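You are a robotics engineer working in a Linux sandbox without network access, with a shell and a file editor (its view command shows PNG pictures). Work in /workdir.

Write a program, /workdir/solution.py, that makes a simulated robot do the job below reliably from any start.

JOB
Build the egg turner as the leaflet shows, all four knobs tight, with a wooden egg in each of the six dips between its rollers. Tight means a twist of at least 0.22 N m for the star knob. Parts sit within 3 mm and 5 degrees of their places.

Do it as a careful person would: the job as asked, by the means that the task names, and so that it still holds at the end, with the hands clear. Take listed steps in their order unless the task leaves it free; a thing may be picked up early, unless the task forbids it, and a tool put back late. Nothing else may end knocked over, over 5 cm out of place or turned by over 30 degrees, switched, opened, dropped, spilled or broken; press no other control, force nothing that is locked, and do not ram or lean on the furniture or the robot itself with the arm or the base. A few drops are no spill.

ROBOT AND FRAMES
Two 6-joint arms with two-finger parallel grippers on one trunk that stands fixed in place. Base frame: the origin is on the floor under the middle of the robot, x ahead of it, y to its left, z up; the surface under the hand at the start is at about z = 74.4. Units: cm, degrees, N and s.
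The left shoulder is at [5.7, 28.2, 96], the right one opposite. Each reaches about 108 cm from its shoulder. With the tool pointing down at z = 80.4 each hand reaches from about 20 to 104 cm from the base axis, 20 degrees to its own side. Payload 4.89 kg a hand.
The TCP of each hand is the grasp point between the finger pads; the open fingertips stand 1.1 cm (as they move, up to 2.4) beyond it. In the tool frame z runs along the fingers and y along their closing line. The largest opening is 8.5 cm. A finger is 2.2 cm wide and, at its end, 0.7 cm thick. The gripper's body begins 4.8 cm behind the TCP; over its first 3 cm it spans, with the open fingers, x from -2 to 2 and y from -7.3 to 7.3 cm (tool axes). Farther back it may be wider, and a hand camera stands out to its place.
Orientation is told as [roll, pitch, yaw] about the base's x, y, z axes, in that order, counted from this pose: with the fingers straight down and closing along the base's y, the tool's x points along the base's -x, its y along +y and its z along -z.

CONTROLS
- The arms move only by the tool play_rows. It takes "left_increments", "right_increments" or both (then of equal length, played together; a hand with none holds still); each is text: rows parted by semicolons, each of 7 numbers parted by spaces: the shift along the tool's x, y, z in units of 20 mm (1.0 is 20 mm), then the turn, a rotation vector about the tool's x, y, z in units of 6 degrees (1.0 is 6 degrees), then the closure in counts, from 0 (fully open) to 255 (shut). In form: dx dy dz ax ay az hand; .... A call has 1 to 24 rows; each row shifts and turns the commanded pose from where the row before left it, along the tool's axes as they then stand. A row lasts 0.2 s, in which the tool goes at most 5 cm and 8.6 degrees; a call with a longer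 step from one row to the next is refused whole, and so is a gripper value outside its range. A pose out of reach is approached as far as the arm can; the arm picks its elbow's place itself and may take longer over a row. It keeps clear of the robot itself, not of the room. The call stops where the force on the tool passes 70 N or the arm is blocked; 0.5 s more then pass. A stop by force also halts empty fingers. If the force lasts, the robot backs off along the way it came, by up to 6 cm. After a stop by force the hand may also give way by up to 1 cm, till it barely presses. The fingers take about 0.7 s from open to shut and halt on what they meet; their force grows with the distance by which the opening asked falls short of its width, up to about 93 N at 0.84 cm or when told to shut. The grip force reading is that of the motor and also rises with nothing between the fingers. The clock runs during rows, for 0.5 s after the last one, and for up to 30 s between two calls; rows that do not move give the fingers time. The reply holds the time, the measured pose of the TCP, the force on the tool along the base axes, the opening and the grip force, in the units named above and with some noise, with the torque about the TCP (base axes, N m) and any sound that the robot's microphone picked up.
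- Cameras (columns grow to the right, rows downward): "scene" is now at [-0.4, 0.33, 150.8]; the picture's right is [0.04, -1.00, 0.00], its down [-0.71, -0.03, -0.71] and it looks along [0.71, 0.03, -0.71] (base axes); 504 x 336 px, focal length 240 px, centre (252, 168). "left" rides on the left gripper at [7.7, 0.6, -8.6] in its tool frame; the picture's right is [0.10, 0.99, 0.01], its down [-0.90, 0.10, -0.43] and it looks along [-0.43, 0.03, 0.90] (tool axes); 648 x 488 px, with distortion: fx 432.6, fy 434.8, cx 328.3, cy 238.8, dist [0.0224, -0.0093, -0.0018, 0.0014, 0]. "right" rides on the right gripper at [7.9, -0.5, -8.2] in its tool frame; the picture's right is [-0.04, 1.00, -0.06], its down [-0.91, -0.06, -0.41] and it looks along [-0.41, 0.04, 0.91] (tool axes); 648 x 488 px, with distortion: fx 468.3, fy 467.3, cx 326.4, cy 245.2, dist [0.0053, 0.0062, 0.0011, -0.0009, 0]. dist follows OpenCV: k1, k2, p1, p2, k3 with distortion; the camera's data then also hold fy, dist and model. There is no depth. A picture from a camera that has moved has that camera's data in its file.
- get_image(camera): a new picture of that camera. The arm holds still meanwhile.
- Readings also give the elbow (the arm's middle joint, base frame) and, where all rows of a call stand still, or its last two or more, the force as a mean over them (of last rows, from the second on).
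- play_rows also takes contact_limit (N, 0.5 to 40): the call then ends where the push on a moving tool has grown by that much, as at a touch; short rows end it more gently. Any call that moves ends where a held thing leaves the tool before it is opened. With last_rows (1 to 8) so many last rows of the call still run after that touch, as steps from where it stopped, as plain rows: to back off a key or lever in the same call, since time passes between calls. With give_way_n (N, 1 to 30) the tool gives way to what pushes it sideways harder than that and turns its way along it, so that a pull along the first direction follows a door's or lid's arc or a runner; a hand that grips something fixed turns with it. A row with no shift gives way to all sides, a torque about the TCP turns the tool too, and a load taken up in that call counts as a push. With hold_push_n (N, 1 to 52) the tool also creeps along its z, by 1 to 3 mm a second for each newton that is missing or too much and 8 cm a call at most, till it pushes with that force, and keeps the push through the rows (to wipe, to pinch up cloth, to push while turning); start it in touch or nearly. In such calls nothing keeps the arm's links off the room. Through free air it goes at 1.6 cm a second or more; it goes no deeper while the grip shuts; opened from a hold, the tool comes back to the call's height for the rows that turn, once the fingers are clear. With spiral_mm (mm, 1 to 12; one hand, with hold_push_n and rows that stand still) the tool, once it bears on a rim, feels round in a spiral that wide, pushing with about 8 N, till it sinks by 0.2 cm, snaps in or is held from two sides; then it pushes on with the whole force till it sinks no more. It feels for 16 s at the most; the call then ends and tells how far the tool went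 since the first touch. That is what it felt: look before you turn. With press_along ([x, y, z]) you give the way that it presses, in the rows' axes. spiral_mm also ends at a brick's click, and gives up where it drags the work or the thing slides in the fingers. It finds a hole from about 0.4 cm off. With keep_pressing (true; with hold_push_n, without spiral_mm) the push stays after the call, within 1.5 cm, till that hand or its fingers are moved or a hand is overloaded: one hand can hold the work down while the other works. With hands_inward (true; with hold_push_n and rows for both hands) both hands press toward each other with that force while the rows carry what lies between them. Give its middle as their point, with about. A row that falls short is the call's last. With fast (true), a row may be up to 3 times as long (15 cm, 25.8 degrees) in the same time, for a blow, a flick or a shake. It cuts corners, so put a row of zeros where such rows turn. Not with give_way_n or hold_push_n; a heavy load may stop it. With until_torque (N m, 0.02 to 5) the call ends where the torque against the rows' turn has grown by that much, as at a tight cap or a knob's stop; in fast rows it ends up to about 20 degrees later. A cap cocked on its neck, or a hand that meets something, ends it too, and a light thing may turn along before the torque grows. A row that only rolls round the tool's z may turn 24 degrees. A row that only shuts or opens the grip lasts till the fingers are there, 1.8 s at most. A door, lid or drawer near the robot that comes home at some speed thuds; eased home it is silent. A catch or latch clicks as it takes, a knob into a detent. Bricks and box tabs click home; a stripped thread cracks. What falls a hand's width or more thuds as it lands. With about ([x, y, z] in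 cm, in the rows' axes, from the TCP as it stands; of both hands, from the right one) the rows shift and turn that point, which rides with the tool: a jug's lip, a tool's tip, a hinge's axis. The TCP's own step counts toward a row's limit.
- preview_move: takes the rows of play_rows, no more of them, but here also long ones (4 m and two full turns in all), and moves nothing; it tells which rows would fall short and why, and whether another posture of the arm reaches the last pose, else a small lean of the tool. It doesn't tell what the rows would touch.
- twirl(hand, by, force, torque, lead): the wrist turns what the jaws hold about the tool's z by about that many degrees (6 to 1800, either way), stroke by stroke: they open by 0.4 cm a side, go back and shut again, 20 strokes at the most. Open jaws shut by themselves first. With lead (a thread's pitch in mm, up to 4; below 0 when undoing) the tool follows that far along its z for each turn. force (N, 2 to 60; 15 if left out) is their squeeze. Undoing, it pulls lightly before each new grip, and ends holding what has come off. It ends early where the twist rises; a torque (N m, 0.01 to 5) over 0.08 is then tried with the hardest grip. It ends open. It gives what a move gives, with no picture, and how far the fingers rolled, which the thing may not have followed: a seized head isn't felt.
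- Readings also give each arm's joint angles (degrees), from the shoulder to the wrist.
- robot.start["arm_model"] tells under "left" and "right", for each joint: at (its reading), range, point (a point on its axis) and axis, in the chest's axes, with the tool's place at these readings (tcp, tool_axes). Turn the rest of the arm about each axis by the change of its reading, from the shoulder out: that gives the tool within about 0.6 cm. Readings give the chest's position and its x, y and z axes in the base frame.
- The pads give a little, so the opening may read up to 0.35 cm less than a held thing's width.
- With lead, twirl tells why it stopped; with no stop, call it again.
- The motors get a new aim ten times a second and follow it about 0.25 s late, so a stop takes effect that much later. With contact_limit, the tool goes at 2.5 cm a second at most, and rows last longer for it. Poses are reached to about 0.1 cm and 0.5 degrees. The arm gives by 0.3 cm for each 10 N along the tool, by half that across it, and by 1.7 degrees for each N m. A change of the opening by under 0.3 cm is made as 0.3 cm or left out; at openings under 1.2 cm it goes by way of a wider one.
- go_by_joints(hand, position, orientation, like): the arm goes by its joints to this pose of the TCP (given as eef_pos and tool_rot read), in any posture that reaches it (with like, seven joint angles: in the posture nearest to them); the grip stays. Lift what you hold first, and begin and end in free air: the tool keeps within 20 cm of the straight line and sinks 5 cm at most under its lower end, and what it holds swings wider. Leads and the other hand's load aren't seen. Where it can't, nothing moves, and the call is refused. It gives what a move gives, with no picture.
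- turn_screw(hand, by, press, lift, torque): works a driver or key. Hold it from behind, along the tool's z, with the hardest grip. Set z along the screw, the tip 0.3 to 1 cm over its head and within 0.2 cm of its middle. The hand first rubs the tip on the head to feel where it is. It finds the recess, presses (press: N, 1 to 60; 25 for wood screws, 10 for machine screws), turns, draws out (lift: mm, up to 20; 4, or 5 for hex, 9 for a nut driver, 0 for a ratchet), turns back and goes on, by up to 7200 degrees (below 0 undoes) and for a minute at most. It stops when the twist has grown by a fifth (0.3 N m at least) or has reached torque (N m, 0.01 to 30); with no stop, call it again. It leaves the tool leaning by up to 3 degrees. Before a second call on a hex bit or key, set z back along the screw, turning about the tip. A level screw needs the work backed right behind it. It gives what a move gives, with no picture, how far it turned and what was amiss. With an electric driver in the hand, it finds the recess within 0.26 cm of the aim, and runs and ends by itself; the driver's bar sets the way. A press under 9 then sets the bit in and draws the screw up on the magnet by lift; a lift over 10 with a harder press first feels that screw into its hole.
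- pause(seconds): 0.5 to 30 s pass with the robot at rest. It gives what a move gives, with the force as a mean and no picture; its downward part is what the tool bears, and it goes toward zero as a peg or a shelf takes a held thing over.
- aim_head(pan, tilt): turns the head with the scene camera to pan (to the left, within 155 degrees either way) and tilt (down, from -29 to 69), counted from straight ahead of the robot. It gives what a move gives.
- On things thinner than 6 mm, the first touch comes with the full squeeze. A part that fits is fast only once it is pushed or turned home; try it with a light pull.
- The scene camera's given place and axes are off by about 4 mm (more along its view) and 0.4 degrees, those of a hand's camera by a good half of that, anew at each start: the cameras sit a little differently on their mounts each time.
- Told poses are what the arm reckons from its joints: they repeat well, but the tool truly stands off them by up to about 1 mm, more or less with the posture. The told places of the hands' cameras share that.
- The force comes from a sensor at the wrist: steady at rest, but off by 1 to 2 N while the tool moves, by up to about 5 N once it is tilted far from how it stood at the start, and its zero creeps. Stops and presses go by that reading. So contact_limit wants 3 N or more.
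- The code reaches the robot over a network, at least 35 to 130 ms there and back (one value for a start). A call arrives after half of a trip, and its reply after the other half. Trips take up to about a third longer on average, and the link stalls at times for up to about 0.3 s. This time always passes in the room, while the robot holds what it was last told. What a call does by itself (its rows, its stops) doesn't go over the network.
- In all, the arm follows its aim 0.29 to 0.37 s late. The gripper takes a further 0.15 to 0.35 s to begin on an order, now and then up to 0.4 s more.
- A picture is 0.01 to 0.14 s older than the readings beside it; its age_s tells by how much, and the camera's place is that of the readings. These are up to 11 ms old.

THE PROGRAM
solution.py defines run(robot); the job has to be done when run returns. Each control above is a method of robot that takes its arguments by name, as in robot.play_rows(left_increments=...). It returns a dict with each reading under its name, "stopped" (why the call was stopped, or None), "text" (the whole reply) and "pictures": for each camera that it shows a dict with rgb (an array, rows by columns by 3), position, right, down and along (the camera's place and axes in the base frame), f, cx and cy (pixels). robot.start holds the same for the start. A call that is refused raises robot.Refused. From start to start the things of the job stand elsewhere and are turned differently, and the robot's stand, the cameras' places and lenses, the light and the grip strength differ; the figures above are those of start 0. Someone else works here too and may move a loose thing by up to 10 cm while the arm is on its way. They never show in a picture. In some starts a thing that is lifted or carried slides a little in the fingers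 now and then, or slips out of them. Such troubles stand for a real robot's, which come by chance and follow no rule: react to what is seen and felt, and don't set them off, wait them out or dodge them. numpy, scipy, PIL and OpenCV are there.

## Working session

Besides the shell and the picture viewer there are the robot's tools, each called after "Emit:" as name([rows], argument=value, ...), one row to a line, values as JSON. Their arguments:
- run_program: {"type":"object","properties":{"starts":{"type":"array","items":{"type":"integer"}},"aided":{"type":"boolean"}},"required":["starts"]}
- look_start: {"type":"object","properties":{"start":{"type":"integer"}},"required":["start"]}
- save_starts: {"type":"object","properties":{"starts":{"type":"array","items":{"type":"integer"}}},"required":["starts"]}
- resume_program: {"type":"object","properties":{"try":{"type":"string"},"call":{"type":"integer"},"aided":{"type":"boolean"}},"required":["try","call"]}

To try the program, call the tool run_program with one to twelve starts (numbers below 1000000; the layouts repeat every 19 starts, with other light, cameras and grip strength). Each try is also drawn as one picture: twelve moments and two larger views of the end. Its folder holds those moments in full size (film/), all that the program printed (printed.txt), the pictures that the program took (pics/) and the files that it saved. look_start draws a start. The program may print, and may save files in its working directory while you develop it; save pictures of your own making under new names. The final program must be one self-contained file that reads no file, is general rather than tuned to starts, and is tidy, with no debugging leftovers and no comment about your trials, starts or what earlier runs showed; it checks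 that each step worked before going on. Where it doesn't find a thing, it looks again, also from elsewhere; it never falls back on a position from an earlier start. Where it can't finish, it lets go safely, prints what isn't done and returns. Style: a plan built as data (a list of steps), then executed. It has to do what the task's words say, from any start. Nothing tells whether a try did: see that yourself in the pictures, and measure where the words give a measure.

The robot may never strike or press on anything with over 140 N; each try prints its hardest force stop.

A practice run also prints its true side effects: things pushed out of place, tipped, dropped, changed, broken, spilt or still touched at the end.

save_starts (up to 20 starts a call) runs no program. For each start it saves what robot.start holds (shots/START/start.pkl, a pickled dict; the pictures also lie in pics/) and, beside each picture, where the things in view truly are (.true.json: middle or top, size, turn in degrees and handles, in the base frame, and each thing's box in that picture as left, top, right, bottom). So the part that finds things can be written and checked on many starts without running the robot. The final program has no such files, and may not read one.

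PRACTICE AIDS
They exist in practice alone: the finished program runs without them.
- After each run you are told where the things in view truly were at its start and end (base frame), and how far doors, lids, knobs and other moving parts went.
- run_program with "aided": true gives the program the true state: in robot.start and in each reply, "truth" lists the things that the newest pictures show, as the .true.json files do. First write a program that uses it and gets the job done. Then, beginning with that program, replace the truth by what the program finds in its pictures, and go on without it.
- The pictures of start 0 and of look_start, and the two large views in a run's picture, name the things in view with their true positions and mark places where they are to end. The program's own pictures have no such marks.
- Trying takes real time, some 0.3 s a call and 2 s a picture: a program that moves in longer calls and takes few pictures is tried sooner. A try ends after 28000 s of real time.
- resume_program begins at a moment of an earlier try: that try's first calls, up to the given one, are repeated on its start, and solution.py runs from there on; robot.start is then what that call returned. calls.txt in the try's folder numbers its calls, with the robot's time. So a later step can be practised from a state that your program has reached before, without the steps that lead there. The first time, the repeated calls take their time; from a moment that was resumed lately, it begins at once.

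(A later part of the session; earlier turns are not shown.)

```bash
cd /workdir && ls -la src tmp | head -80 && wc -l src/*.py && cat src/00_head.py src/10_shapes.py
```

```text
src:
total 88
drwxr-xr-x 2 agent agent  4096 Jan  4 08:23 .
drwxr-xr-x 8 agent agent  4096 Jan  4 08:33 ..
-rw-r--r-- 1 agent agent  2316 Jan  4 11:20 00_head.py
-rw-r--r-- 1 agent agent  5888 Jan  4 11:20 10_shapes.py
-rw-r--r-- 1 agent agent 11170 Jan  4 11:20 20_vision.py
-rw-r--r-- 1 agent agent  6793 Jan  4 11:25 30_arm.py
-rw-r--r-- 1 agent agent  7453 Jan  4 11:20 40_parts.py
-rw-r--r-- 1 agent agent  8392 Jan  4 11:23 50_bench.py
-rw-r--r-- 1 agent agent  4545 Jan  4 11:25 60_holds.py
-rw-r--r-- 1 agent agent 12843 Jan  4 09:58 70_job.py
-rw-r--r-- 1 agent agent  3231 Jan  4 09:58 80_plan.py

tmp:
total 28760
drwxr-xr-x 3 agent agent    4096 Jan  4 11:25 .
drwxr-xr-x 8 agent agent    4096 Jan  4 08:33 ..
-rw-r--r-- 1 agent agent  648983 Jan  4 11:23 a.png
-rw-r--r-- 1 agent agent 2091524 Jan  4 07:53 b.png
-rw-r--r-- 1 agent agent 2121591 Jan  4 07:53 c.png
-rw-r--r-- 1 agent agent    7426 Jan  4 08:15 cal010.pkl
-rw-r--r-- 1 agent agent     579 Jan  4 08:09 cams0.pkl
-rw-r--r-- 1 agent agent    2509 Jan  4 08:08 cols.py
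-rw-r--r-- 1 agent agent    4225 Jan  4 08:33 dev.py
-rw-r--r-- 1 agent agent     321 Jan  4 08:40 ed.py
-rw-r--r-- 1 agent agent    1640 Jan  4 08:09 f1.py
-rw-r--r-- 1 agent agent    2795 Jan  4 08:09 f2.py
-rw-r--r-- 1 agent agent    3115 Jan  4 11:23 fall11_1.pkl
-rw-r--r-- 1 agent agent 1123817 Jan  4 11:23 fall11_1.png
-rw-r--r-- 1 agent agent    3443 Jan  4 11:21 fall1_1.pkl
-rw-r--r-- 1 agent agent 1178698 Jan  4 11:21 fall1_1.png
-rw-r--r-- 1 agent agent    3443 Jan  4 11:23 fall2_1.pkl
-rw-r--r-- 1 agent agent 1261656 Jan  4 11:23 fall2_1.png
-rw-r--r-- 1 agent agent    3279 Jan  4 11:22 fall3_1.pkl
-rw-r--r-- 1 agent agent 1288600 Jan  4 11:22 fall3_1.png
-rw-r--r-- 1 agent agent    3443 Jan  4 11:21 fall5_1.pkl
-rw-r--r-- 1 agent agent 1273600 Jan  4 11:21 fall5_1.png
-rw-r--r-- 1 agent agent    3443 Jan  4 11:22 fall7_1.pkl
-rw-r--r-- 1 agent agent 1160718 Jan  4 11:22 fall7_1.png
-rw-r--r-- 1 agent agent    3232 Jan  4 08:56 hook.py
-rw-r--r-- 1 agent agent    2240 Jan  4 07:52 lib0.py
-rw-r--r-- 1 agent agent  761280 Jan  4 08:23 loose1.pkl
-rw-r--r-- 1 agent agent  761280 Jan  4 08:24 loose10.pkl
-rw-r--r-- 1 agent agent  761280 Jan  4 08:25 loose11.pkl
-rw-r--r-- 1 agent agent  761280 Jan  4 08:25 loose13.pkl
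-rw-r--r-- 1 agent agent  761280 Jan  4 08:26 loose14.pkl
-rw-r--r-- 1 agent agent  761280 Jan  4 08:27 loose15.pkl
-rw-r--r-- 1 agent agent  761280 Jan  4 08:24 loose2.pkl
-rw-r--r-- 1 agent agent  761280 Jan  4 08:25 loose3.pkl
-rw-r--r-- 1 agent agent  761280 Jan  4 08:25 loose4.pkl
-rw-r--r-- 1 agent agent  761116 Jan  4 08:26 loose6.pkl
-rw-r--r-- 1 agent agent  761280 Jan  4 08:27 loose8.pkl
-rw-r--r-- 1 agent agent  761280 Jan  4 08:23 loose9.pkl
-rw-r--r-- 1 agent agent 2521980 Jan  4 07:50 m0.png
-rw-r--r-- 1 agent agent 2390781 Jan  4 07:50 m1.png
-rw-r--r-- 1 agent agent 2578398 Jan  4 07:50 m2.png
-rw-r--r-- 1 agent agent  466831 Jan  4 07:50 m3.png
-rw-r--r-- 1 agent agent    1561 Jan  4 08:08 meas.py
-rw-r--r-- 1 agent agent     633 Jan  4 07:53 mm.py
-rw-r--r-- 1 agent agent     893 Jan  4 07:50 mont.py
-rw-r--r-- 1 agent agent    1020 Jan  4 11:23 o1
-rw-r--r-- 1 agent agent    1455 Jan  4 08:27 o1.txt
-rw-r--r-- 1 agent agent    1113 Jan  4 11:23 o2
-rw-r--r-- 1 agent agent    1478 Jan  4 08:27 o2.txt
-rw-r--r-- 1 agent agent    1011 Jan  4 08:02 ortho.py
-rw-r--r-- 1 agent agent    1011 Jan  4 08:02 q.py
-rw-r--r-- 1 agent agent    1990 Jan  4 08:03 reach.py
drwxr-xr-x 2 agent agent    4096 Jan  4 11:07 src_v1
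-rw-r--r-- 1 agent agent     453 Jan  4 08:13 t1.py
-rw-r--r-- 1 agent agent    1616 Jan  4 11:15 t10.py
-rw-r--r-- 1 agent agent    1304 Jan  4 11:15 t11.py
-rw-r--r-- 1 agent agent    1352 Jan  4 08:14 t2.py
-rw-r--r-- 1 agent agent    1375 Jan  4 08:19 t3.py
-rw-r--r-- 1 agent agent    1518 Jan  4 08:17 t4.py
-rw-r--r-- 1 agent agent     445 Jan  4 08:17 t5.py
-rw-r--r-- 1 agent agent     868 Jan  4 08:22 t6.py
-rw-r--r-- 1 agent agent    1562 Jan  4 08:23 t7.py
-rw-r--r-- 1 agent agent    1199 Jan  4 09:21 t8.py
-rw-r--r-- 1 agent agent     942 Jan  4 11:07 t9.py
   98 src/00_head.py
  138 src/10_shapes.py
  245 src/20_vision.py
  150 src/30_arm.py
  142 src/40_parts.py
  172 src/50_bench.py
   91 src/60_holds.py
  266 src/70_job.py
   68 src/80_plan.py
 1370 total
"""Build the egg turner from its leaflet and lay a wooden egg in each dip.

The parts are found with the hand cameras, by colour first and then by fitting
edge models. PLAN, at the end of the file, lists the steps in the leaflet's order.
Units are cm, degrees and N; a pose is a 4 x 4 matrix in the base frame.
"""
import itertools
from dataclasses import dataclass, field, replace
from functools import cached_property

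import cv2
import numpy as np
from scipy.spatial import ConvexHull
from scipy.spatial.transform import Rotation


class Trouble(Exception):
    """A step did not go as it should."""


# ---------------------------------------------------------------- poses

def shift(x=0.0, y=0.0, z=0.0):
    pose = np.eye(4)
    pose[:3, 3] = x, y, z
    return pose


def turn(roll=0.0, pitch=0.0, yaw=0.0):
    pose = np.eye(4)
    pose[:3, :3] = Rotation.from_euler("xyz", [roll, pitch, yaw], degrees=True).as_matrix()
    return pose


def twist(step):
    """The pose made of a shift and a rotation vector (six numbers)."""
    pose = shift(*step[:3])
    pose[:3, :3] = Rotation.from_rotvec(step[3:6], degrees=True).as_matrix()
    return pose


def rotation_vector(pose):
    return Rotation.from_matrix(pose[:3, :3]).as_rotvec(degrees=True)


def inv(pose):
    return np.linalg.inv(pose)


def carry(pose, points):
    return np.asarray(points, float) @ pose[:3, :3].T + pose[:3, 3]


def place_of(pose):
    return pose[:3, 3].copy()


def yaw_of(pose):
    return np.degrees(np.arctan2(pose[1, 0], pose[0, 0]))


def tilt_of(pose):
    return np.degrees(np.arccos(np.clip(pose[2, 2], -1, 1)))


def levelled(pose):
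    return shift(*place_of(pose)) @ turn(yaw=yaw_of(pose))


def scaled(pose, scale):
    return shift(*((scale - 1) * place_of(pose))) @ pose


def raised(pose, by):
    return shift(z=by) @ pose


def at_height(pose, z):
    return raised(pose, z - pose[2, 3])


def apart(a, b):
    """The level distance between two poses."""
    return np.hypot(*(a[:2, 3] - b[:2, 3]))


def wrap(angle, period=360.0):
    return (angle + period / 2) % period - period / 2


def unit(vectors):
    vectors = np.asarray(vectors, float)
    return vectors / (np.linalg.norm(vectors, axis=-1, keepdims=True) + 1e-12)


DOWN = np.diag([-1.0, 1.0, -1.0, 1.0])  # the tool at roll = pitch = yaw = 0


# ---------------------------------------------------------------- edge models

TABLE, PALE, WHITE, WOOD, BLUE, RED, BLACK, PLAIN, BORE = range(9)  # the tones of surfaces


@dataclass
class Solid:
    """A convex body: its corners, and the planes that bound it."""
    points: np.ndarray
    planes: np.ndarray
    black: bool

    def moved(self, pose, scale):
        return Solid(carry(pose, scale * self.points), self.planes * [1, 1, 1, scale] @ inv(pose), self.black)


def hull(points, black=False):
    points = np.array(points, float)
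    return Solid(points, np.unique(ConvexHull(points).equations.round(6), axis=0), black)


@dataclass
class Shape:
    """Points on a thing's edges, and the solids that hide what is behind them.

    A row of edges holds a point, its tangent, the normals of its two faces, whether
    the edge also shows when both faces are in view, and the first face's tone.
    """
    edges: np.ndarray = field(default_factory=lambda: np.zeros((0, 14)))
    solids: list = field(default_factory=list)

    def __add__(self, other):
        return Shape(np.vstack([self.edges, other.edges]), self.solids + other.solids)

    def moved(self, pose, scale=1.0):
        edges = self.edges.copy()
        edges[:, :3] = carry(pose, scale * edges[:, :3])
        for k in (3, 6, 9):
            edges[:, k:k + 3] = edges[:, k:k + 3] @ pose[:3, :3].T
        return Shape(edges, [solid.moved(pose, scale) for solid in self.solids])

    def bulk(self):
        return Shape(solids=self.solids)

    def corners(self):
        return np.vstack([solid.points for solid in self.solids])

    def near(self, point, radius):
        """The solids within a distance of the point."""
        return Shape(solids=[solid for solid in self.solids if (solid.planes @ [*point, 1]).max() < radius])

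    @cached_property
    def planes(self):
        rows = [solid.planes for solid in self.solids]
        return np.vstack(rows), np.cumsum([0] + [len(planes) for planes in rows[:-1]])

    def distance(self, points):
        """About how far the nearest of the points is from the solids."""
        planes, starts = self.planes
        return np.maximum.reduceat(planes @ np.c_[points, np.ones(len(points))].T, starts).min()

    def seen_from(self, eye):
        """The edges that show from a point. Black edges do not show against a black solid."""
        sight = eye - self.edges[:, :3]
        first = (sight * self.edges[:, 6:9]).sum(1) > 0
        second = (sight * self.edges[:, 9:12]).sum(1) > 0
        edges = self.edges[(first != second) | (first & (self.edges[:, 12] > 0))]
        for solid in self.solids:
            normals, offsets = solid.planes[:, :3], solid.planes[:, 3] + 0.04
            start, end = edges[:, :3] @ normals.T + offsets, normals @ eye + offsets
            cut = start / (start - end + 1e-12)
            behind = -0.2 * solid.black * (edges[:, 13] == BLACK)
            enters = np.where(start > end, cut, -1).max(1).clip(behind)
            leaves = np.where(start < end, cut, 1).min(1).clip(None, 1)
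            edges = edges[enters >= leaves]
        return edges


def edge(a, b, first, second, crease, tone, spacing=0.4):
    a, b = np.array(a, float), np.array(b, float)
    count = max(1, int(np.linalg.norm(b - a) / spacing + 0.37))
    return [[*(a + (b - a) * (k + 0.5) / count), *unit(b - a), *first, *second, crease, tone]
            for k in range(count)]


def block(x0, x1, y0, y1, z0, z1):
    return Shape(solids=[hull(list(itertools.product((x0, x1), (y0, y1), (z0, z1))))])


def prism(outline, low, high, tone, crease=False, top_only=False):
    """The edges of an anticlockwise outline drawn out along z."""
    corners = np.array(outline, float)
    ahead = unit(np.roll(corners, -1, 0) - corners)
    sides = np.c_[ahead[:, 1], -ahead[:, 0], np.zeros(len(ahead))]
    rows = []
    for k, (a, b) in enumerate(zip(corners, np.roll(corners, -1, 0))):
        rows += edge([*a, high], [*b, high], (0, 0, 1), sides[k], crease, tone)
        if not top_only:
            rows += edge([*a, low], [*b, low], sides[k], (0, 0, -1), False, tone)
            if np.cross(sides[k - 1], sides[k])[2] > 0:
                rows += edge([*a, low], [*a, high], sides[k - 1], sides[k], False, tone)
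    return Shape(np.array(rows))


def oblong(x, y):
    return [(-x, -y), (x, -y), (x, y), (-x, y)]


def ring(count, phase=0.0):
    angles = (np.arange(count) + phase) * 2 * np.pi / count
    return np.c_[np.cos(angles), np.sin(angles)]


def lathe(profile, tone, facets=36):
    """A thing turned about z; the profile lists (z, radius) upward."""
    rows, solids = [], []
    spokes, before, after = ring(facets), ring(facets, -0.5), ring(facets, 0.5)
    for (z0, r0), (z1, r1) in zip(profile, profile[1:]):
        out, up = unit([z1 - z0, r0 - r1])
        for spoke, a, b in zip(spokes, before, after):
            rows += edge([*(r0 * spoke), z0], [*(r1 * spoke), z1],
                         [*(out * a), up], [*(out * b), up], False, tone)
        solids.append(hull([[*(r * s), z] for z, r in ((z0, r0), (z1, r1)) for s in ring(12)], tone == BLACK))
    for (z, r), (z1, r1), way in ((profile[0], profile[1], -1), (profile[-1], profile[-2], 1)):
        out, up = unit([abs(z1 - z), way * (r1 - r)])
        for x, y in ring(int(8 + 10 * r)):
            rows.append([r * x, r * y, z, -y, x, 0, 0, 0, way, out * x, out * y, up, False, tone])
    return Shape(np.array(rows), solids)


def bore(x, low, high, radius, tone):
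    """The rims of an upright hole; of a deep, dark one only the upper rim shows."""
    rows = []
    for c, s in ring(28):
        rows.append([x + radius * c, radius * s, high, -s, c, 0, 0, 0, 1, -c, -s, 0, tone == BORE, tone])
        if tone != BORE:
            rows.append([x + radius * c, radius * s, low, -s, c, 0, -c, -s, 0, 0, 0, -1, False, tone])
    return Shape(np.array(rows))
```

```bash
cd /workdir && cat src/20_vision.py
```

```text
# ---------------------------------------------------------------- pictures

# How each tone looks: measures of colour, counted from the table's, and where each goes from no to yes.
NOT_BLUE = ("warm", -0.34, -0.18)
LOOKS = {
    TABLE: [("red", 0.14, 0.07), ("light", -1.2, -0.8), ("light", 0.4, 0.25), NOT_BLUE],
    PALE: [("light", 0.0, 0.3), ("warm", 0.42, 0.3), ("purple", 0.03, 0.13), NOT_BLUE],
    WHITE: [("light", -0.5, -0.2), ("warm", 0.36, 0.24), ("purple", 0.06, 0.16), NOT_BLUE],
    WOOD: [("warm", 0.2, 0.36), ("red", 0.12, 0.26), ("red", 0.85, 0.7)],
    BLUE: [("warm", -0.18, -0.34)],
    RED: [("red", 0.55, 0.8)],
    BLACK: [("shade", -0.5, -0.8), ("warm", -0.3, -0.15), ("warm", 0.4, 0.25)],
    PLAIN: [],
    BORE: [],
}


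def ramp(values, zero, one):
    return np.clip((values - zero) / (one - zero), 0, 1)


def tip_length(opening):
    """How far the fingertips stand beyond the TCP."""
    return np.sqrt(5.7 ** 2 - (opening / 2 - 0.63) ** 2) - 3.3


def finger_solids(opening):
    """Corner points of the fingers and their links, in the tool frame."""
    half, tip = opening / 2, tip_length(opening)
    pad = [(half - 0.1, tip + 0.1), (half + 0.8, tip + 0.1), (half + 1.8, tip - 1.0),
           (half + 2.0, tip - 4.0), (half - 0.1, tip - 4.0)]
    link = [(half - 0.1, tip - 3.6), (half + 3.4, tip - 3.6), (half + 4.5, -7.0), (0.3, -7.0)]
    return [np.array([(x, side * y, z) for x in (-width, width) for y, z in outline])
            for side in (-1, 1) for outline, width in ((pad, 1.3), (link, 2.1))]


@dataclass
class Camera:
    """What is learnt about a hand's camera: its true seat, and the table's colour in it."""
    seat: np.ndarray = field(default_factory=lambda: np.eye(4))
    table: np.ndarray = None


class View:
    """A picture from a hand's camera."""

    def __init__(self, picture, camera, tool, opening):
        self.camera, self.tool = camera, tool
        self.told = shift(*picture["position"])
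        self.told[:3, :3] = np.array([picture[k] for k in ("right", "down", "along")]).T
        self.focal = np.array([picture["f"], picture.get("fy", picture["f"])])
        self.centre = np.array([picture["cx"], picture["cy"]])
        self.distortion = np.array(picture.get("dist", np.zeros(5)))
        self.rgb = cv2.GaussianBlur(np.asarray(picture["rgb"], np.float32), (0, 0), 0.7)
        self.clear = np.zeros(self.rgb.shape[:2], np.float32)
        self.clear[3:-3, 3:-3] = 1
        self.cover(carry(tool, points) for points in finger_solids(opening))

    @property
    def pose(self):
        return self.told @ self.camera.seat

    def pixels(self, points):
        """The pixels of points that are given in the camera's frame."""
        depth = np.maximum(points[..., 2], 0.3)
        x, y = (np.clip(points[..., k] / depth, -9, 9) for k in (0, 1))
        k1, k2, p1, p2, k3 = self.distortion
        r2 = np.minimum(x * x + y * y, 1.5)
        gain = 1 + r2 * (k1 + r2 * (k2 + r2 * k3)) + 2 * (p1 * y + p2 * x)
        return np.stack([x * gain + p2 * r2, y * gain + p1 * r2], -1) * self.focal + self.centre

    def project(self, points):
        return self.pixels(carry(inv(self.pose), points))

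    def cover(self, solids):
        """Leave out the pixels behind these convex sets of points."""
        for points in solids:
            hull = cv2.convexHull(self.project(points).round().astype(np.int32))
            cv2.fillConvexPoly(self.clear, hull, 0)
            cv2.polylines(self.clear, [hull], True, 0, 9)

    def likeness(self, colours, tone):
        """How much each of the colours looks like the tone, from 0 to 1."""
        logs = np.log(colours + 8) - self.camera.table
        red, blue, light = logs[..., 0] - logs[..., 1], logs[..., 2] - logs[..., 1], logs[..., 1]
        measures = dict(red=red, light=light, warm=red - blue, purple=red + blue,
                        shade=light - 1.5 * np.clip(red + blue, 0, 0.25))
        return np.prod([ramp(measures[name], *limits) for name, *limits in LOOKS[tone]], 0)


def table_colour(views):
    """The logarithm of the table's colour; the table is the greenest large thing in view."""
    logs = np.log(np.vstack([view.rgb[view.clear > 0][::11] for view in views]) + 8)
    hues = logs - logs[:, 1:2]
    green = -hues[:, ::2].max(1)
    chosen = green > np.quantile(green, 0.85)
    for _ in range(3):
        chosen = np.linalg.norm(hues - np.median(hues[chosen], 0), axis=1) < 0.07
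    return np.median(logs[chosen], 0)


def sample(image, pixels):
    pixels = pixels.astype(np.float32)
    return cv2.remap(image, pixels[..., 0], pixels[..., 1], cv2.INTER_LINEAR,
                     borderMode=cv2.BORDER_REPLICATE)


def match_edges(view, shape, to_camera, span):
    """Look for the shape's edges within span pixels of where they should show.

    Gives the model's points, their normals in the picture, the pixels found, and
    how sure each of them is.
    """
    edges = shape.seen_from(inv(to_camera)[:3, 3])
    points, tones = edges[:, :3], edges[:, 13]
    at = view.pixels(carry(to_camera, points))
    keep = carry(to_camera, points)[:, 2] > 1
    if keep.any():
        keep &= sample(view.clear, at[None])[0] > 0.99
    if not keep.any():
        return np.zeros((0, 3)), np.zeros((0, 2)), np.zeros((0, 2)), np.zeros(0)
    edges, points, tones, at = edges[keep], points[keep], tones[keep], at[keep]
    along = unit(view.pixels(carry(to_camera, points + 0.02 * edges[:, 3:6])) - at)
    normal = along[:, ::-1] * [1, -1]
    outward = edges[:, 9:12] + edges[:, 6:9] * (edges[:, 12:13] == 0)
    normal *= np.sign(((view.pixels(carry(to_camera, points + 0.02 * outward)) - at) * normal).sum(1))[:, None]

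    steps = np.arange(-span - 3, span + 3.1, 0.5)
    line = at[:, None] + steps[None, :, None] * normal[:, None]
    colour = sum(sample(view.rgb, line + k * along[:, None]) for k in (-1, 0, 1)) / 3
    like = np.zeros(line.shape[:2])
    for tone in np.unique(tones):
        like[tones == tone] = view.likeness(colour[tones == tone], tone)
    change = colour[:, 8:-4] - colour[:, 4:-8]
    grey = change.mean(2)
    slope = np.sqrt(grey ** 2 + 4 * ((change - grey[..., None]) ** 2).mean(2))
    inside, outside = like[:, :-12], like[:, 12:]
    fitting = inside * (1 - 0.75 * outside)
    fitting[tones == PLAIN] = 1
    fitting[tones == BORE] = grey[tones == BORE] < 0
    fitting[tones == PALE] *= grey[tones == PALE] < 0
    peak = np.zeros(slope.shape, bool)
    peak[:, 1:-1] = (slope[:, 1:-1] >= slope[:, :-2]) & (slope[:, 1:-1] > slope[:, 2:])
    strength = peak * fitting * slope / (colour[:, 6:-6].mean(2) + 25)
    best = (strength * np.exp(-0.7 * (steps[6:-6] / span) ** 2)).argmax(1).clip(1, slope.shape[1] - 2)
    rows = np.arange(len(best))
    before, top, after = (slope[rows, best + k] for k in (-1, 0, 1))
    between = np.clip(0.25 * (before - after) / (before - 2 * top + after - 1e-6), -0.5, 0.5)
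    found = at + (steps[6:-6][best] + between)[:, None] * normal
    return points, normal, found, ramp(strength[rows, best], 0.015, 0.06)


@dataclass
class Fit:
    pose: np.ndarray
    axes: np.ndarray
    support: float   # the share of the edges in view that were found in place
    count: int       # how many were in view
    scale: float
    seat: np.ndarray


def fit_shape(shape, pose, views, slack, spans=(12, 6, 3, 2), axes=None):
    """Move the shape until its edges lie on those in the views.

    slack tells how far each unknown may be off (0 holds it): the shift and the turn in the
    given axes or else the shape's own, then its scale, then the shift and turn of the camera's seat.
    """
    axes = pose if axes is None else axes
    within = inv(axes) @ pose
    slack = np.r_[slack, np.zeros(13 - len(slack))]
    free = np.flatnonzero(slack)
    unknowns = np.zeros(13)

    def to_cameras(x):
        thing = axes @ twist(x[:6]) @ within @ np.diag([1 + x[6]] * 3 + [1])
        seat = twist(x[7:])
        return [inv(view.pose @ seat) @ thing for view in views]

    def misses(x):
        return np.concatenate([((view.pixels(carry(to_camera, points)) - found) * normal).sum(1)
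                               for view, to_camera, (points, normal, found, _)
                               in zip(views, to_cameras(x), matches)])

    for span in spans:
        matches = [match_edges(view, shape, to_camera, span)
                   for view, to_camera in zip(views, to_cameras(unknowns))]
        sure = np.concatenate([match[3] for match in matches])
        for width in (0.7, 0.4, 0.25):
            miss = misses(unknowns)
            slopes = np.array([misses(unknowns + 1e-4 * np.eye(13)[k]) - miss for k in free]) / 1e-4
            weighted = slopes * sure / (1 + (miss / (width * span + 0.2)) ** 2) ** 2
            prior = 1 / slack[free] ** 2
            unknowns[free] -= np.linalg.solve(weighted @ slopes.T + np.diag(prior),
                                              weighted @ miss + prior * unknowns[free])
    support = (sure * ramp(np.abs(misses(unknowns)), spans[-1] + 0.5, spans[-1] / 2)).sum() / max(len(sure), 1)
    axes = axes @ twist(unknowns[:6])
    return Fit(axes @ within, axes, support, len(sure), 1 + unknowns[6], twist(unknowns[7:]))


# ---------------------------------------------------------------- maps of the table

CELL = 0.25
MAP = np.stack(np.meshgrid(np.arange(48, 128, CELL), np.arange(-66, 82, CELL), indexing="ij"), -1)


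def map_layers(views, tone, z):
    """For each view: a tone on the level plane at height z, and where that plane is seen."""
    points = np.dstack([MAP, np.full(MAP.shape[:2], z)])
    for view in views:
        pixels = view.project(points)
        seen = sample(view.clear, pixels) > 0.5
        values = np.zeros(seen.shape, np.float32)
        values[seen] = view.likeness(sample(view.rgb, pixels)[seen], tone)
        yield np.array([values, seen])


def stencil(outline, yaw):
    corners = carry(turn(yaw=yaw), np.c_[outline, np.zeros(len(outline))])[:, 1::-1] / CELL
    half = int(np.linalg.norm(corners, axis=1).max()) + 2
    image = np.zeros((2 * half + 1,) * 2, np.uint8)
    cv2.fillPoly(image, [((corners + half) * 16).round().astype(np.int32)], 1, shift=4)
    return image.astype(np.float32) / image.sum()


def likely_poses(kind, views, z):
    """The level poses at height z where the views show the kind's colours, the best first."""
    layers = {}
    for tone, height, _, _ in kind.patches:
        if (tone, height) not in layers:
            values, seen = sum(map_layers(views, tone, z + height))
            layers[tone, height] = values / (seen + 0.05)
    best, yaws = np.full(MAP.shape[:2], -9.0), np.zeros(MAP.shape[:2])
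    for yaw in kind.yaws:
        score = sum(weight * cv2.filter2D(layers[tone, height], -1, stencil(outline, yaw))
                    for tone, height, weight, outline in kind.patches)
        yaws[score > best] = yaw
        best = np.maximum(best, score)
    while best.max() > 0.2:
        cell = np.unravel_index(best.argmax(), best.shape)
        pose = shift(*MAP[cell], z) @ turn(yaw=yaws[cell])
        best[(np.abs((MAP - MAP[cell]) @ pose[:2, :2]) < kind.room).all(-1)] = -9
        yield pose
```

```bash
cd /workdir && cat src/30_arm.py src/40_parts.py
```

```text
# ---------------------------------------------------------------- arms

WIDE_OPEN = 8.52
STRETCH = 81.0       # how far the wrist may get from the shoulder's axis
SPIN = 172.0         # how far the last joint may turn either way


class Arm:
    """One arm with its gripper and camera. It keeps count of the commanded pose."""

    def __init__(self, link, name):
        self.link, self.name = link, name
        self.side = 1 if name == "left" else -1
        self.camera = Camera()
        self.aim = self.pose
        self.asked = WIDE_OPEN
        model = link.robot.start["arm_model"][name]
        points, axes = np.array(model["point"]), np.array(model["axis"])
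        self.shoulder = points[0] + link.reply["chest position"]
        self.side_step = abs((points[5] - points[0]) @ axes[1])
        self.wrist_step = abs((points[6] - points[5]) @ axes[5])
        self.tool_length = abs((model["tcp"] - points[5]) @ axes[6])

    def reading(self, what):
        return self.link.reply[f"{self.name}_{what}"]

    @property
    def pose(self):
        return shift(*self.reading("eef_pos")) @ turn(*self.reading("tool_rot")) @ DOWN

    @property
    def opening(self):
        return self.reading("grip_width")

    def posture(self, pose):
        """For a tool pose: the arm's stretch, and its heading and the wrist's pitch, cant and spin."""
        wrist = place_of(pose) - self.tool_length * pose[:3, 2] - self.shoulder
        heading = np.arctan2(wrist[1], wrist[0]) + self.side * np.arcsin(self.side_step / np.hypot(*wrist[:2]))
        plane = np.array([[np.cos(heading), np.sin(heading), 0], [0, 0, 1]])
        x, y, z = (plane @ pose[:3, :3]).T
        ahead = np.array([-z[1], z[0]]) / np.hypot(*z)
        stretch = np.hypot(*(plane @ wrist - self.wrist_step * ahead))
        cant = np.arctan2(pose[:2, 2] @ [-np.sin(heading), np.cos(heading)], np.hypot(*z))
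        return stretch, np.degrees([heading, np.arctan2(z[0], -z[1]), cant, np.arctan2(-y @ ahead, -x @ ahead)])

    def reaches(self, pose):
        stretch, (_, pitch, cant, spin) = self.posture(pose)
        return stretch < STRETCH and -80 < pitch < 115 and abs(cant) < 66 and abs(spin) < SPIN

    def within_reach(self, pose):
        """The pose, drawn level toward the shoulder as far as it has to be."""
        inward = unit((self.shoulder - place_of(pose)) * [1, 1, 0])
        while self.posture(pose)[0] > STRETCH + 0.35:
            pose = shift(*(0.1 * inward)) @ pose
        return pose

    def line(self, start, end, step):
        """Poses from start to end that keep the last joint within its range."""
        def parts(pose):
            heading, _, _, spin = self.posture(pose)[1]
            yaw = heading + spin + wrap(np.degrees(np.arctan2(-pose[0, 1], pose[1, 1])) - heading - spin)
            return np.r_[place_of(pose), rotation_vector(turn(yaw=-yaw) @ pose @ DOWN), yaw]

        first, change = parts(start), parts(end) - parts(start)
        count = int(max(np.linalg.norm(change[:3]) / step, np.linalg.norm(change[3:]) / 8.0)) + 1
        while True:
            poses = [self.within_reach(shift(*x[:3]) @ turn(yaw=x[6]) @ twist([0, 0, 0, *x[3:6]]) @ DOWN)
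                     for x in first + np.arange(1, count + 1)[:, None] / count * change]
            if all(np.linalg.norm(place_of(a - b)) < 4.9 for a, b in zip([start] + poses, poses)):
                return poses
            count += 1

    def swing(self, end):
        """Move to a pose that may be tilted far, turning the wrist's joints evenly."""
        first, last = (np.r_[place_of(pose), self.posture(pose)[1]] for pose in (self.aim, end))
        count = int(max(np.linalg.norm((last - first)[:3]) / 3, np.abs(last - first)[3:].sum() / 8)) + 1
        self.follow([shift(x, y, z) @ turn(cant, -pitch, heading) @ turn(yaw=spin) @ DOWN
                     for x, y, z, heading, pitch, cant, spin in np.linspace(first, last, count + 1)[1:]])

    def rows(self, poses):
        closure = int(round(np.clip((WIDE_OPEN - self.asked) * 30, 0, 255)))
        steps = [inv(a) @ b for a, b in zip([self.aim] + poses, poses)]
        self.aim = poses[-1]
        return "; ".join(" ".join(f"{v:.5f}" for v in (*place_of(step) / 2, *rotation_vector(step) / 6))
                         + f" {closure}" for step in steps)

    def play(self, poses, **options):
        return self.link.play({self: poses}, **options)

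    def path(self, waypoints, step=4.0):
        return [pose for a, b in zip([self.aim, *waypoints], waypoints) for pose in self.line(a, b, step)]

    def go(self, *waypoints, step=4.0):
        self.follow(self.path(waypoints, step))

    def follow(self, poses):
        """Move through free air, and bring the count of the commanded pose in line with the readings."""
        stopped = self.play(poses)
        if stopped:
            raise Trouble(f"the {self.name} arm was stopped: {stopped}")
        off = np.r_[place_of(self.aim - self.pose), rotation_vector(self.aim @ inv(self.pose))]
        play = np.repeat([0.06, 0.28], 3)
        excess = twist(np.clip(off, -play, play) - off)
        self.aim = self.aim.copy()
        self.aim[:3, 3] += excess[:3, 3]
        self.aim[:3, :3] = excess[:3, :3] @ self.aim[:3, :3]

    def feel(self, target, force, step=0.45):
        """Move until a touch; tells whether there was one."""
        return bool(self.play(self.path([target], step), contact_limit=force))

    def grip(self, opening):
        self.asked = opening
        self.play([self.aim])
        return self.opening

    def look(self):
        picture = self.link.robot.get_image(camera=self.name)["pictures"][self.name]
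        return View(picture, self.camera, self.pose, self.opening)


class Link:
    """The calls to the robot, and its last readings."""

    def __init__(self, robot):
        self.robot, self.reply = robot, robot.start

    def call(self, control, **arguments):
        try:
            self.reply = getattr(self.robot, control)(**arguments)
        except self.robot.Refused as refusal:
            raise Trouble(f"{control} was refused: {refusal}") from refusal
        return self.reply

    def play(self, paths, **options):
        """Play equally long lists of poses, one for each arm; tells why they stopped, if they did."""
        for first in range(0, len(next(iter(paths.values()))), 24):
            rows = {f"{arm.name}_increments": arm.rows(poses[first:first + 24]) for arm, poses in paths.items()}
            stopped = "refused"
            try:
                stopped = self.call("play_rows", **rows, **options)["stopped"]
            finally:
                if stopped:
                    for arm in paths:
                        arm.aim = arm.pose
            if stopped:
                return stopped
        return None


# ---------------------------------------------------------------- the kit, at scale 1

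# In the board's frame the origin is under its middle, x runs along the rails and y toward the posts.
BOARD_TOP, RAIL_TOP, STRIP_TOP, STUD_TOP, POST_TOP = 1.8, 5.4, 6.5, 7.3, 7.45
STUD_X, PLAIN_ROW, POST_ROW, BAR_ROW = 13.5, -9.7, 6.9, 9.4
NOTCHES = (-9.3, -3.1, 3.1, 9.3)
AXLE_HEIGHT, ROLLER_ROW, WAIST, WHEEL = 4.7, -1.4, 3.5, 10.8


def board_shape():
    shape = prism(oblong(16, 11.4), 0, BOARD_TOP, PALE, crease=True, top_only=True)
    shape += block(-16, 16, -11.4, 11.4, 0, BOARD_TOP)
    for x, y in itertools.product((-STUD_X, STUD_X), (PLAIN_ROW, POST_ROW)):
        shape += lathe([(BOARD_TOP, 0.297), (STUD_TOP, 0.297)], PLAIN).moved(shift(x, y))
    fork = [(1.38, BOARD_TOP), (1.38, POST_TOP), (0.9, POST_TOP), (0.7, POST_TOP - 0.25), (0.7, 6.0)]
    post = prism(fork + [(-x, z) for x, z in fork[::-1]], -0.58, 0.58, PLAIN)
    for x0, x1, top in ((-1.38, 1.38, 6.0), (-1.38, -0.7, POST_TOP), (0.7, 1.38, POST_TOP)):
        post += block(x0, x1, BOARD_TOP, top, -0.58, 0.58)
    for x in (-6.2, 6.2):
        shape += post.moved(shift(x, BAR_ROW) @ turn(90, 0, 90))
    return shape


def rail_shape():
    notch = [(0.78, 3.58), (0.58, 3.33), (0.58, 2.4), (-0.58, 2.4), (-0.58, 3.33), (-0.78, 3.58)]
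    outline = [(-14.8, 3.58), (-14.8, 0.04), (14.8, 0.04), (14.8, 3.58)]
    outline += [(at + x, z) for at in NOTCHES[::-1] for x, z in notch]
    shape = prism(outline, -0.895, 0.895, WOOD).moved(turn(roll=90)) + block(-14.8, 14.8, -0.9, 0.9, 0, 2.4)
    for x0, x1 in zip((-15.45, *NOTCHES), (*NOTCHES, 15.45)):
        shape += block(x0 + 0.65, x1 - 0.65, -0.9, 0.9, 0, 3.52)
    return sum((bore(x, 0.1, 3.5, 0.372, BORE) for x in (-STUD_X, STUD_X)), shape)


def strip_shape():
    shape = prism(oblong(14.81, 0.895), 0.05, 1.07, BLUE) + block(0.42 - STUD_X, STUD_X - 0.42, -0.86, 0.86, 0.05, 1.07)
    for half in (turn(), turn(yaw=180)):
        shape += (block(-14.77, 14.77, 0.42, 0.86, 0.05, 1.07) + block(STUD_X + 0.42, 14.77, -0.86, 0.86, 0.05, 1.07)
                  + bore(STUD_X, 0.25, 0.92, 0.388, BLUE)).moved(half)
    return shape


def bar_shape():
    quarter = [(8.05, -0.585), (8.05, -1.08), (8.8, -1.08), (8.8, -0.585), (11.49, -0.585)]
    half = [(-x, y) for x, y in quarter[::-1]] + quarter
    return (prism(half + [(-x, -y) for x, y in half], 0.04, 1.17, RED)
            + block(-11.49, 11.49, -0.585, 0.585, 0.04, 1.17)
            + block(8.05, 8.8, -1.08, 1.08, 0.04, 1.17) + block(-8.8, -8.05, -1.08, 1.08, 0.04, 1.17)
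            + lathe([(1.2, 0.6), (1.8, 0.8), (2.5, 0.82), (3.1, 0.62)], PLAIN))


def roller_shape():
    body = [(-7, 2.22), (-WAIST, 1.63), (0, 2.22), (WAIST, 1.63), (7, 2.22)]
    return (lathe([(-9.2, 0.49), (-7, 0.49)], PLAIN) + lathe(body, PLAIN) + lathe([(7, 0.49), (10, 0.49)], PLAIN)
            + lathe([(10, 1.59), (11.56, 1.59)], BLACK)).moved(turn(pitch=90))


def knob_shape():
    star = ring(36) * np.tile([1.508, 1.408, 1.268, 1.228, 1.268, 1.408], 6)[:, None]
    return (prism(star, 1.25, 2.3, BLACK) + lathe([(1.25, 1.27), (2.3, 1.27)], BLACK).bulk()
            + lathe([(0, 0.9), (0.7, 0.9)], BLACK) + lathe([(0.7, 0.7), (1.25, 0.7)], BLACK).bulk())


def egg_shape():
    angles = np.radians(np.linspace(-80, 80, 21))
    profile = zip(2.64 * np.sin(angles), 1.97 * np.cos(angles) * (1 - 0.106 * np.sin(angles)))
    return lathe(list(profile), PLAIN).moved(turn(pitch=90))


def slab_shape(x, y, height):
    return prism(oblong(x, y), 0, height, WOOD) + block(-x, x, -y, y, 0, height)


def patch(tone, height, outline, margin, weight=1.0):
    """A tone that fills an outline but not the margin round it."""
    outline = np.array(outline, float)
    middle = outline.mean(0)
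    growth = 1 + margin / np.abs(outline - middle).max(0)
    share = 1 / (growth.prod() - 1)
    return [(tone, height, weight * (1 + share), outline),
            (tone, height, -weight * (1 + share), middle + (outline - middle) * growth)]


@dataclass(eq=False)
class Kind:
    """A kind of thing. Its x axis is its long one."""
    name: str
    number: int      # how many the kit has
    shape: Shape
    rest: float      # the height of its origin over the table
    patches: list    # its colours seen from above: tone, height, weight, outline
    yaws: range      # the turns at which to look for these
    room: tuple      # how far apart two finds have to be, along and across
    tries: list      # the poses, counted from a find, at which to begin a fit
    slack: tuple     # how unsure its pose is before a fit
    falls: list = ()  # the poses, counted from its usual one, in which a fall may leave it

    @property
    def rolls(self):
        return self.rest > 0


def make_kit(scale):
    """The kinds by name, at the size that they have here."""
    flat = (1, 1, 0.02, 0, 0, 3)
    both_ways = [turn(), turn(yaw=180)]
    lengthwise = [shift(x) for x in (0, -1, 1, -2.2, 2.2)]
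    body = np.array(oblong(7, 1.9)) - [WHEEL, 0]

    def slab(x, y, height):
        return patch(TABLE, height, oblong(x, y), 1.2, -0.7) + patch(WOOD, height, oblong(x, y), 1.2, 0.6)

    def sides(y, z, roll):
        return [shift(0, side * y, z) @ turn(roll=side * roll) for side in (-1, 1)]

    kinds = [
        Kind("board", 1, board_shape(), 0.0, patch(PALE, BOARD_TOP, oblong(16, 11.4), 2.0),
             range(0, 180, 4), (17, 13), both_ways, flat),
        Kind("roller", 4, roller_shape(), 2.6, patch(BLACK, 0.0, oblong(1.0, 1.6), 1.2, 0.8)
             + [(WOOD, 0.5, 0.15, body), (TABLE, 0.5, -0.4, body)], range(0, 360, 6), (3, 3.5),
             [turn(yaw=yaw) @ shift(-WHEEL) for yaw in sorted(range(-32, 33, 4), key=abs)], (1, 1, 0.3, 0, 1, 5)),
        Kind("egg", 6, egg_shape(), 2.4, patch(WHITE, 0.0, ring(16) * [2.6, 1.95], 1.0),
             range(0, 180, 15), (3.4, 3.0), both_ways, (1, 1, 0.4, 0, 5, 20)),
        Kind("rail", 2, rail_shape(), 0.0, patch(WOOD, 2.2, oblong(14.8, 1.1), 2.0),
             range(0, 180, 2), (24, 2.1), lengthwise, flat, sides(1.8, 0.9, 90) + [shift(z=3.6) @ turn(roll=180)]),
        Kind("bar", 1, bar_shape(), 0.0, patch(RED, 0.7, oblong(11.5, 0.7), 1.2),
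             range(0, 180, 2), (20, 3), lengthwise, flat, sides(0.45, 1.28, 100)),
        Kind("strip", 2, strip_shape(), 0.0, patch(BLUE, 0.7, oblong(14.8, 0.9), 1.2),
             range(0, 180, 2), (24, 1.4), lengthwise, flat, sides(0.55, 0.9, 90)[:1]),
        Kind("knob", 4, knob_shape(), 0.0, patch(BLACK, 1.8, 1.4 * ring(16), 1.2),
             range(1), (1.7, 1.7), [turn(yaw=yaw) for yaw in (0, 20, 40)], (1, 1, 0.02, 0, 0, 20),
             [turn(yaw=yaw) @ shift(-1.4, 0, 1.32) @ turn(pitch=90) @ turn(yaw=30) for yaw in range(0, 360, 60)]
             + [shift(z=2.3) @ turn(roll=180)]),
        Kind("tray", 1, slab_shape(18.45, 3.16, 1.35), 0.0, slab(18.3, 3.1, 1.3),
             range(0, 180, 2), (20, 5), lengthwise, flat),
        Kind("rack", 1, slab_shape(12.2, 8.16, 1.14), 0.0, slab(12.2, 8.2, 1.5),
             range(0, 180, 3), (14, 10), lengthwise, flat),
    ]
    for kind in kinds:
        kind.shape, kind.rest = kind.shape.moved(np.eye(4), scale), scale * kind.rest
        kind.patches = [(tone, scale * z, weight, scale * outline) for tone, z, weight, outline in kind.patches]
        kind.tries, kind.falls = ([scaled(pose, scale) for pose in poses] for poses in (kind.tries, kind.falls))
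    return {kind.name: kind for kind in kinds}
```

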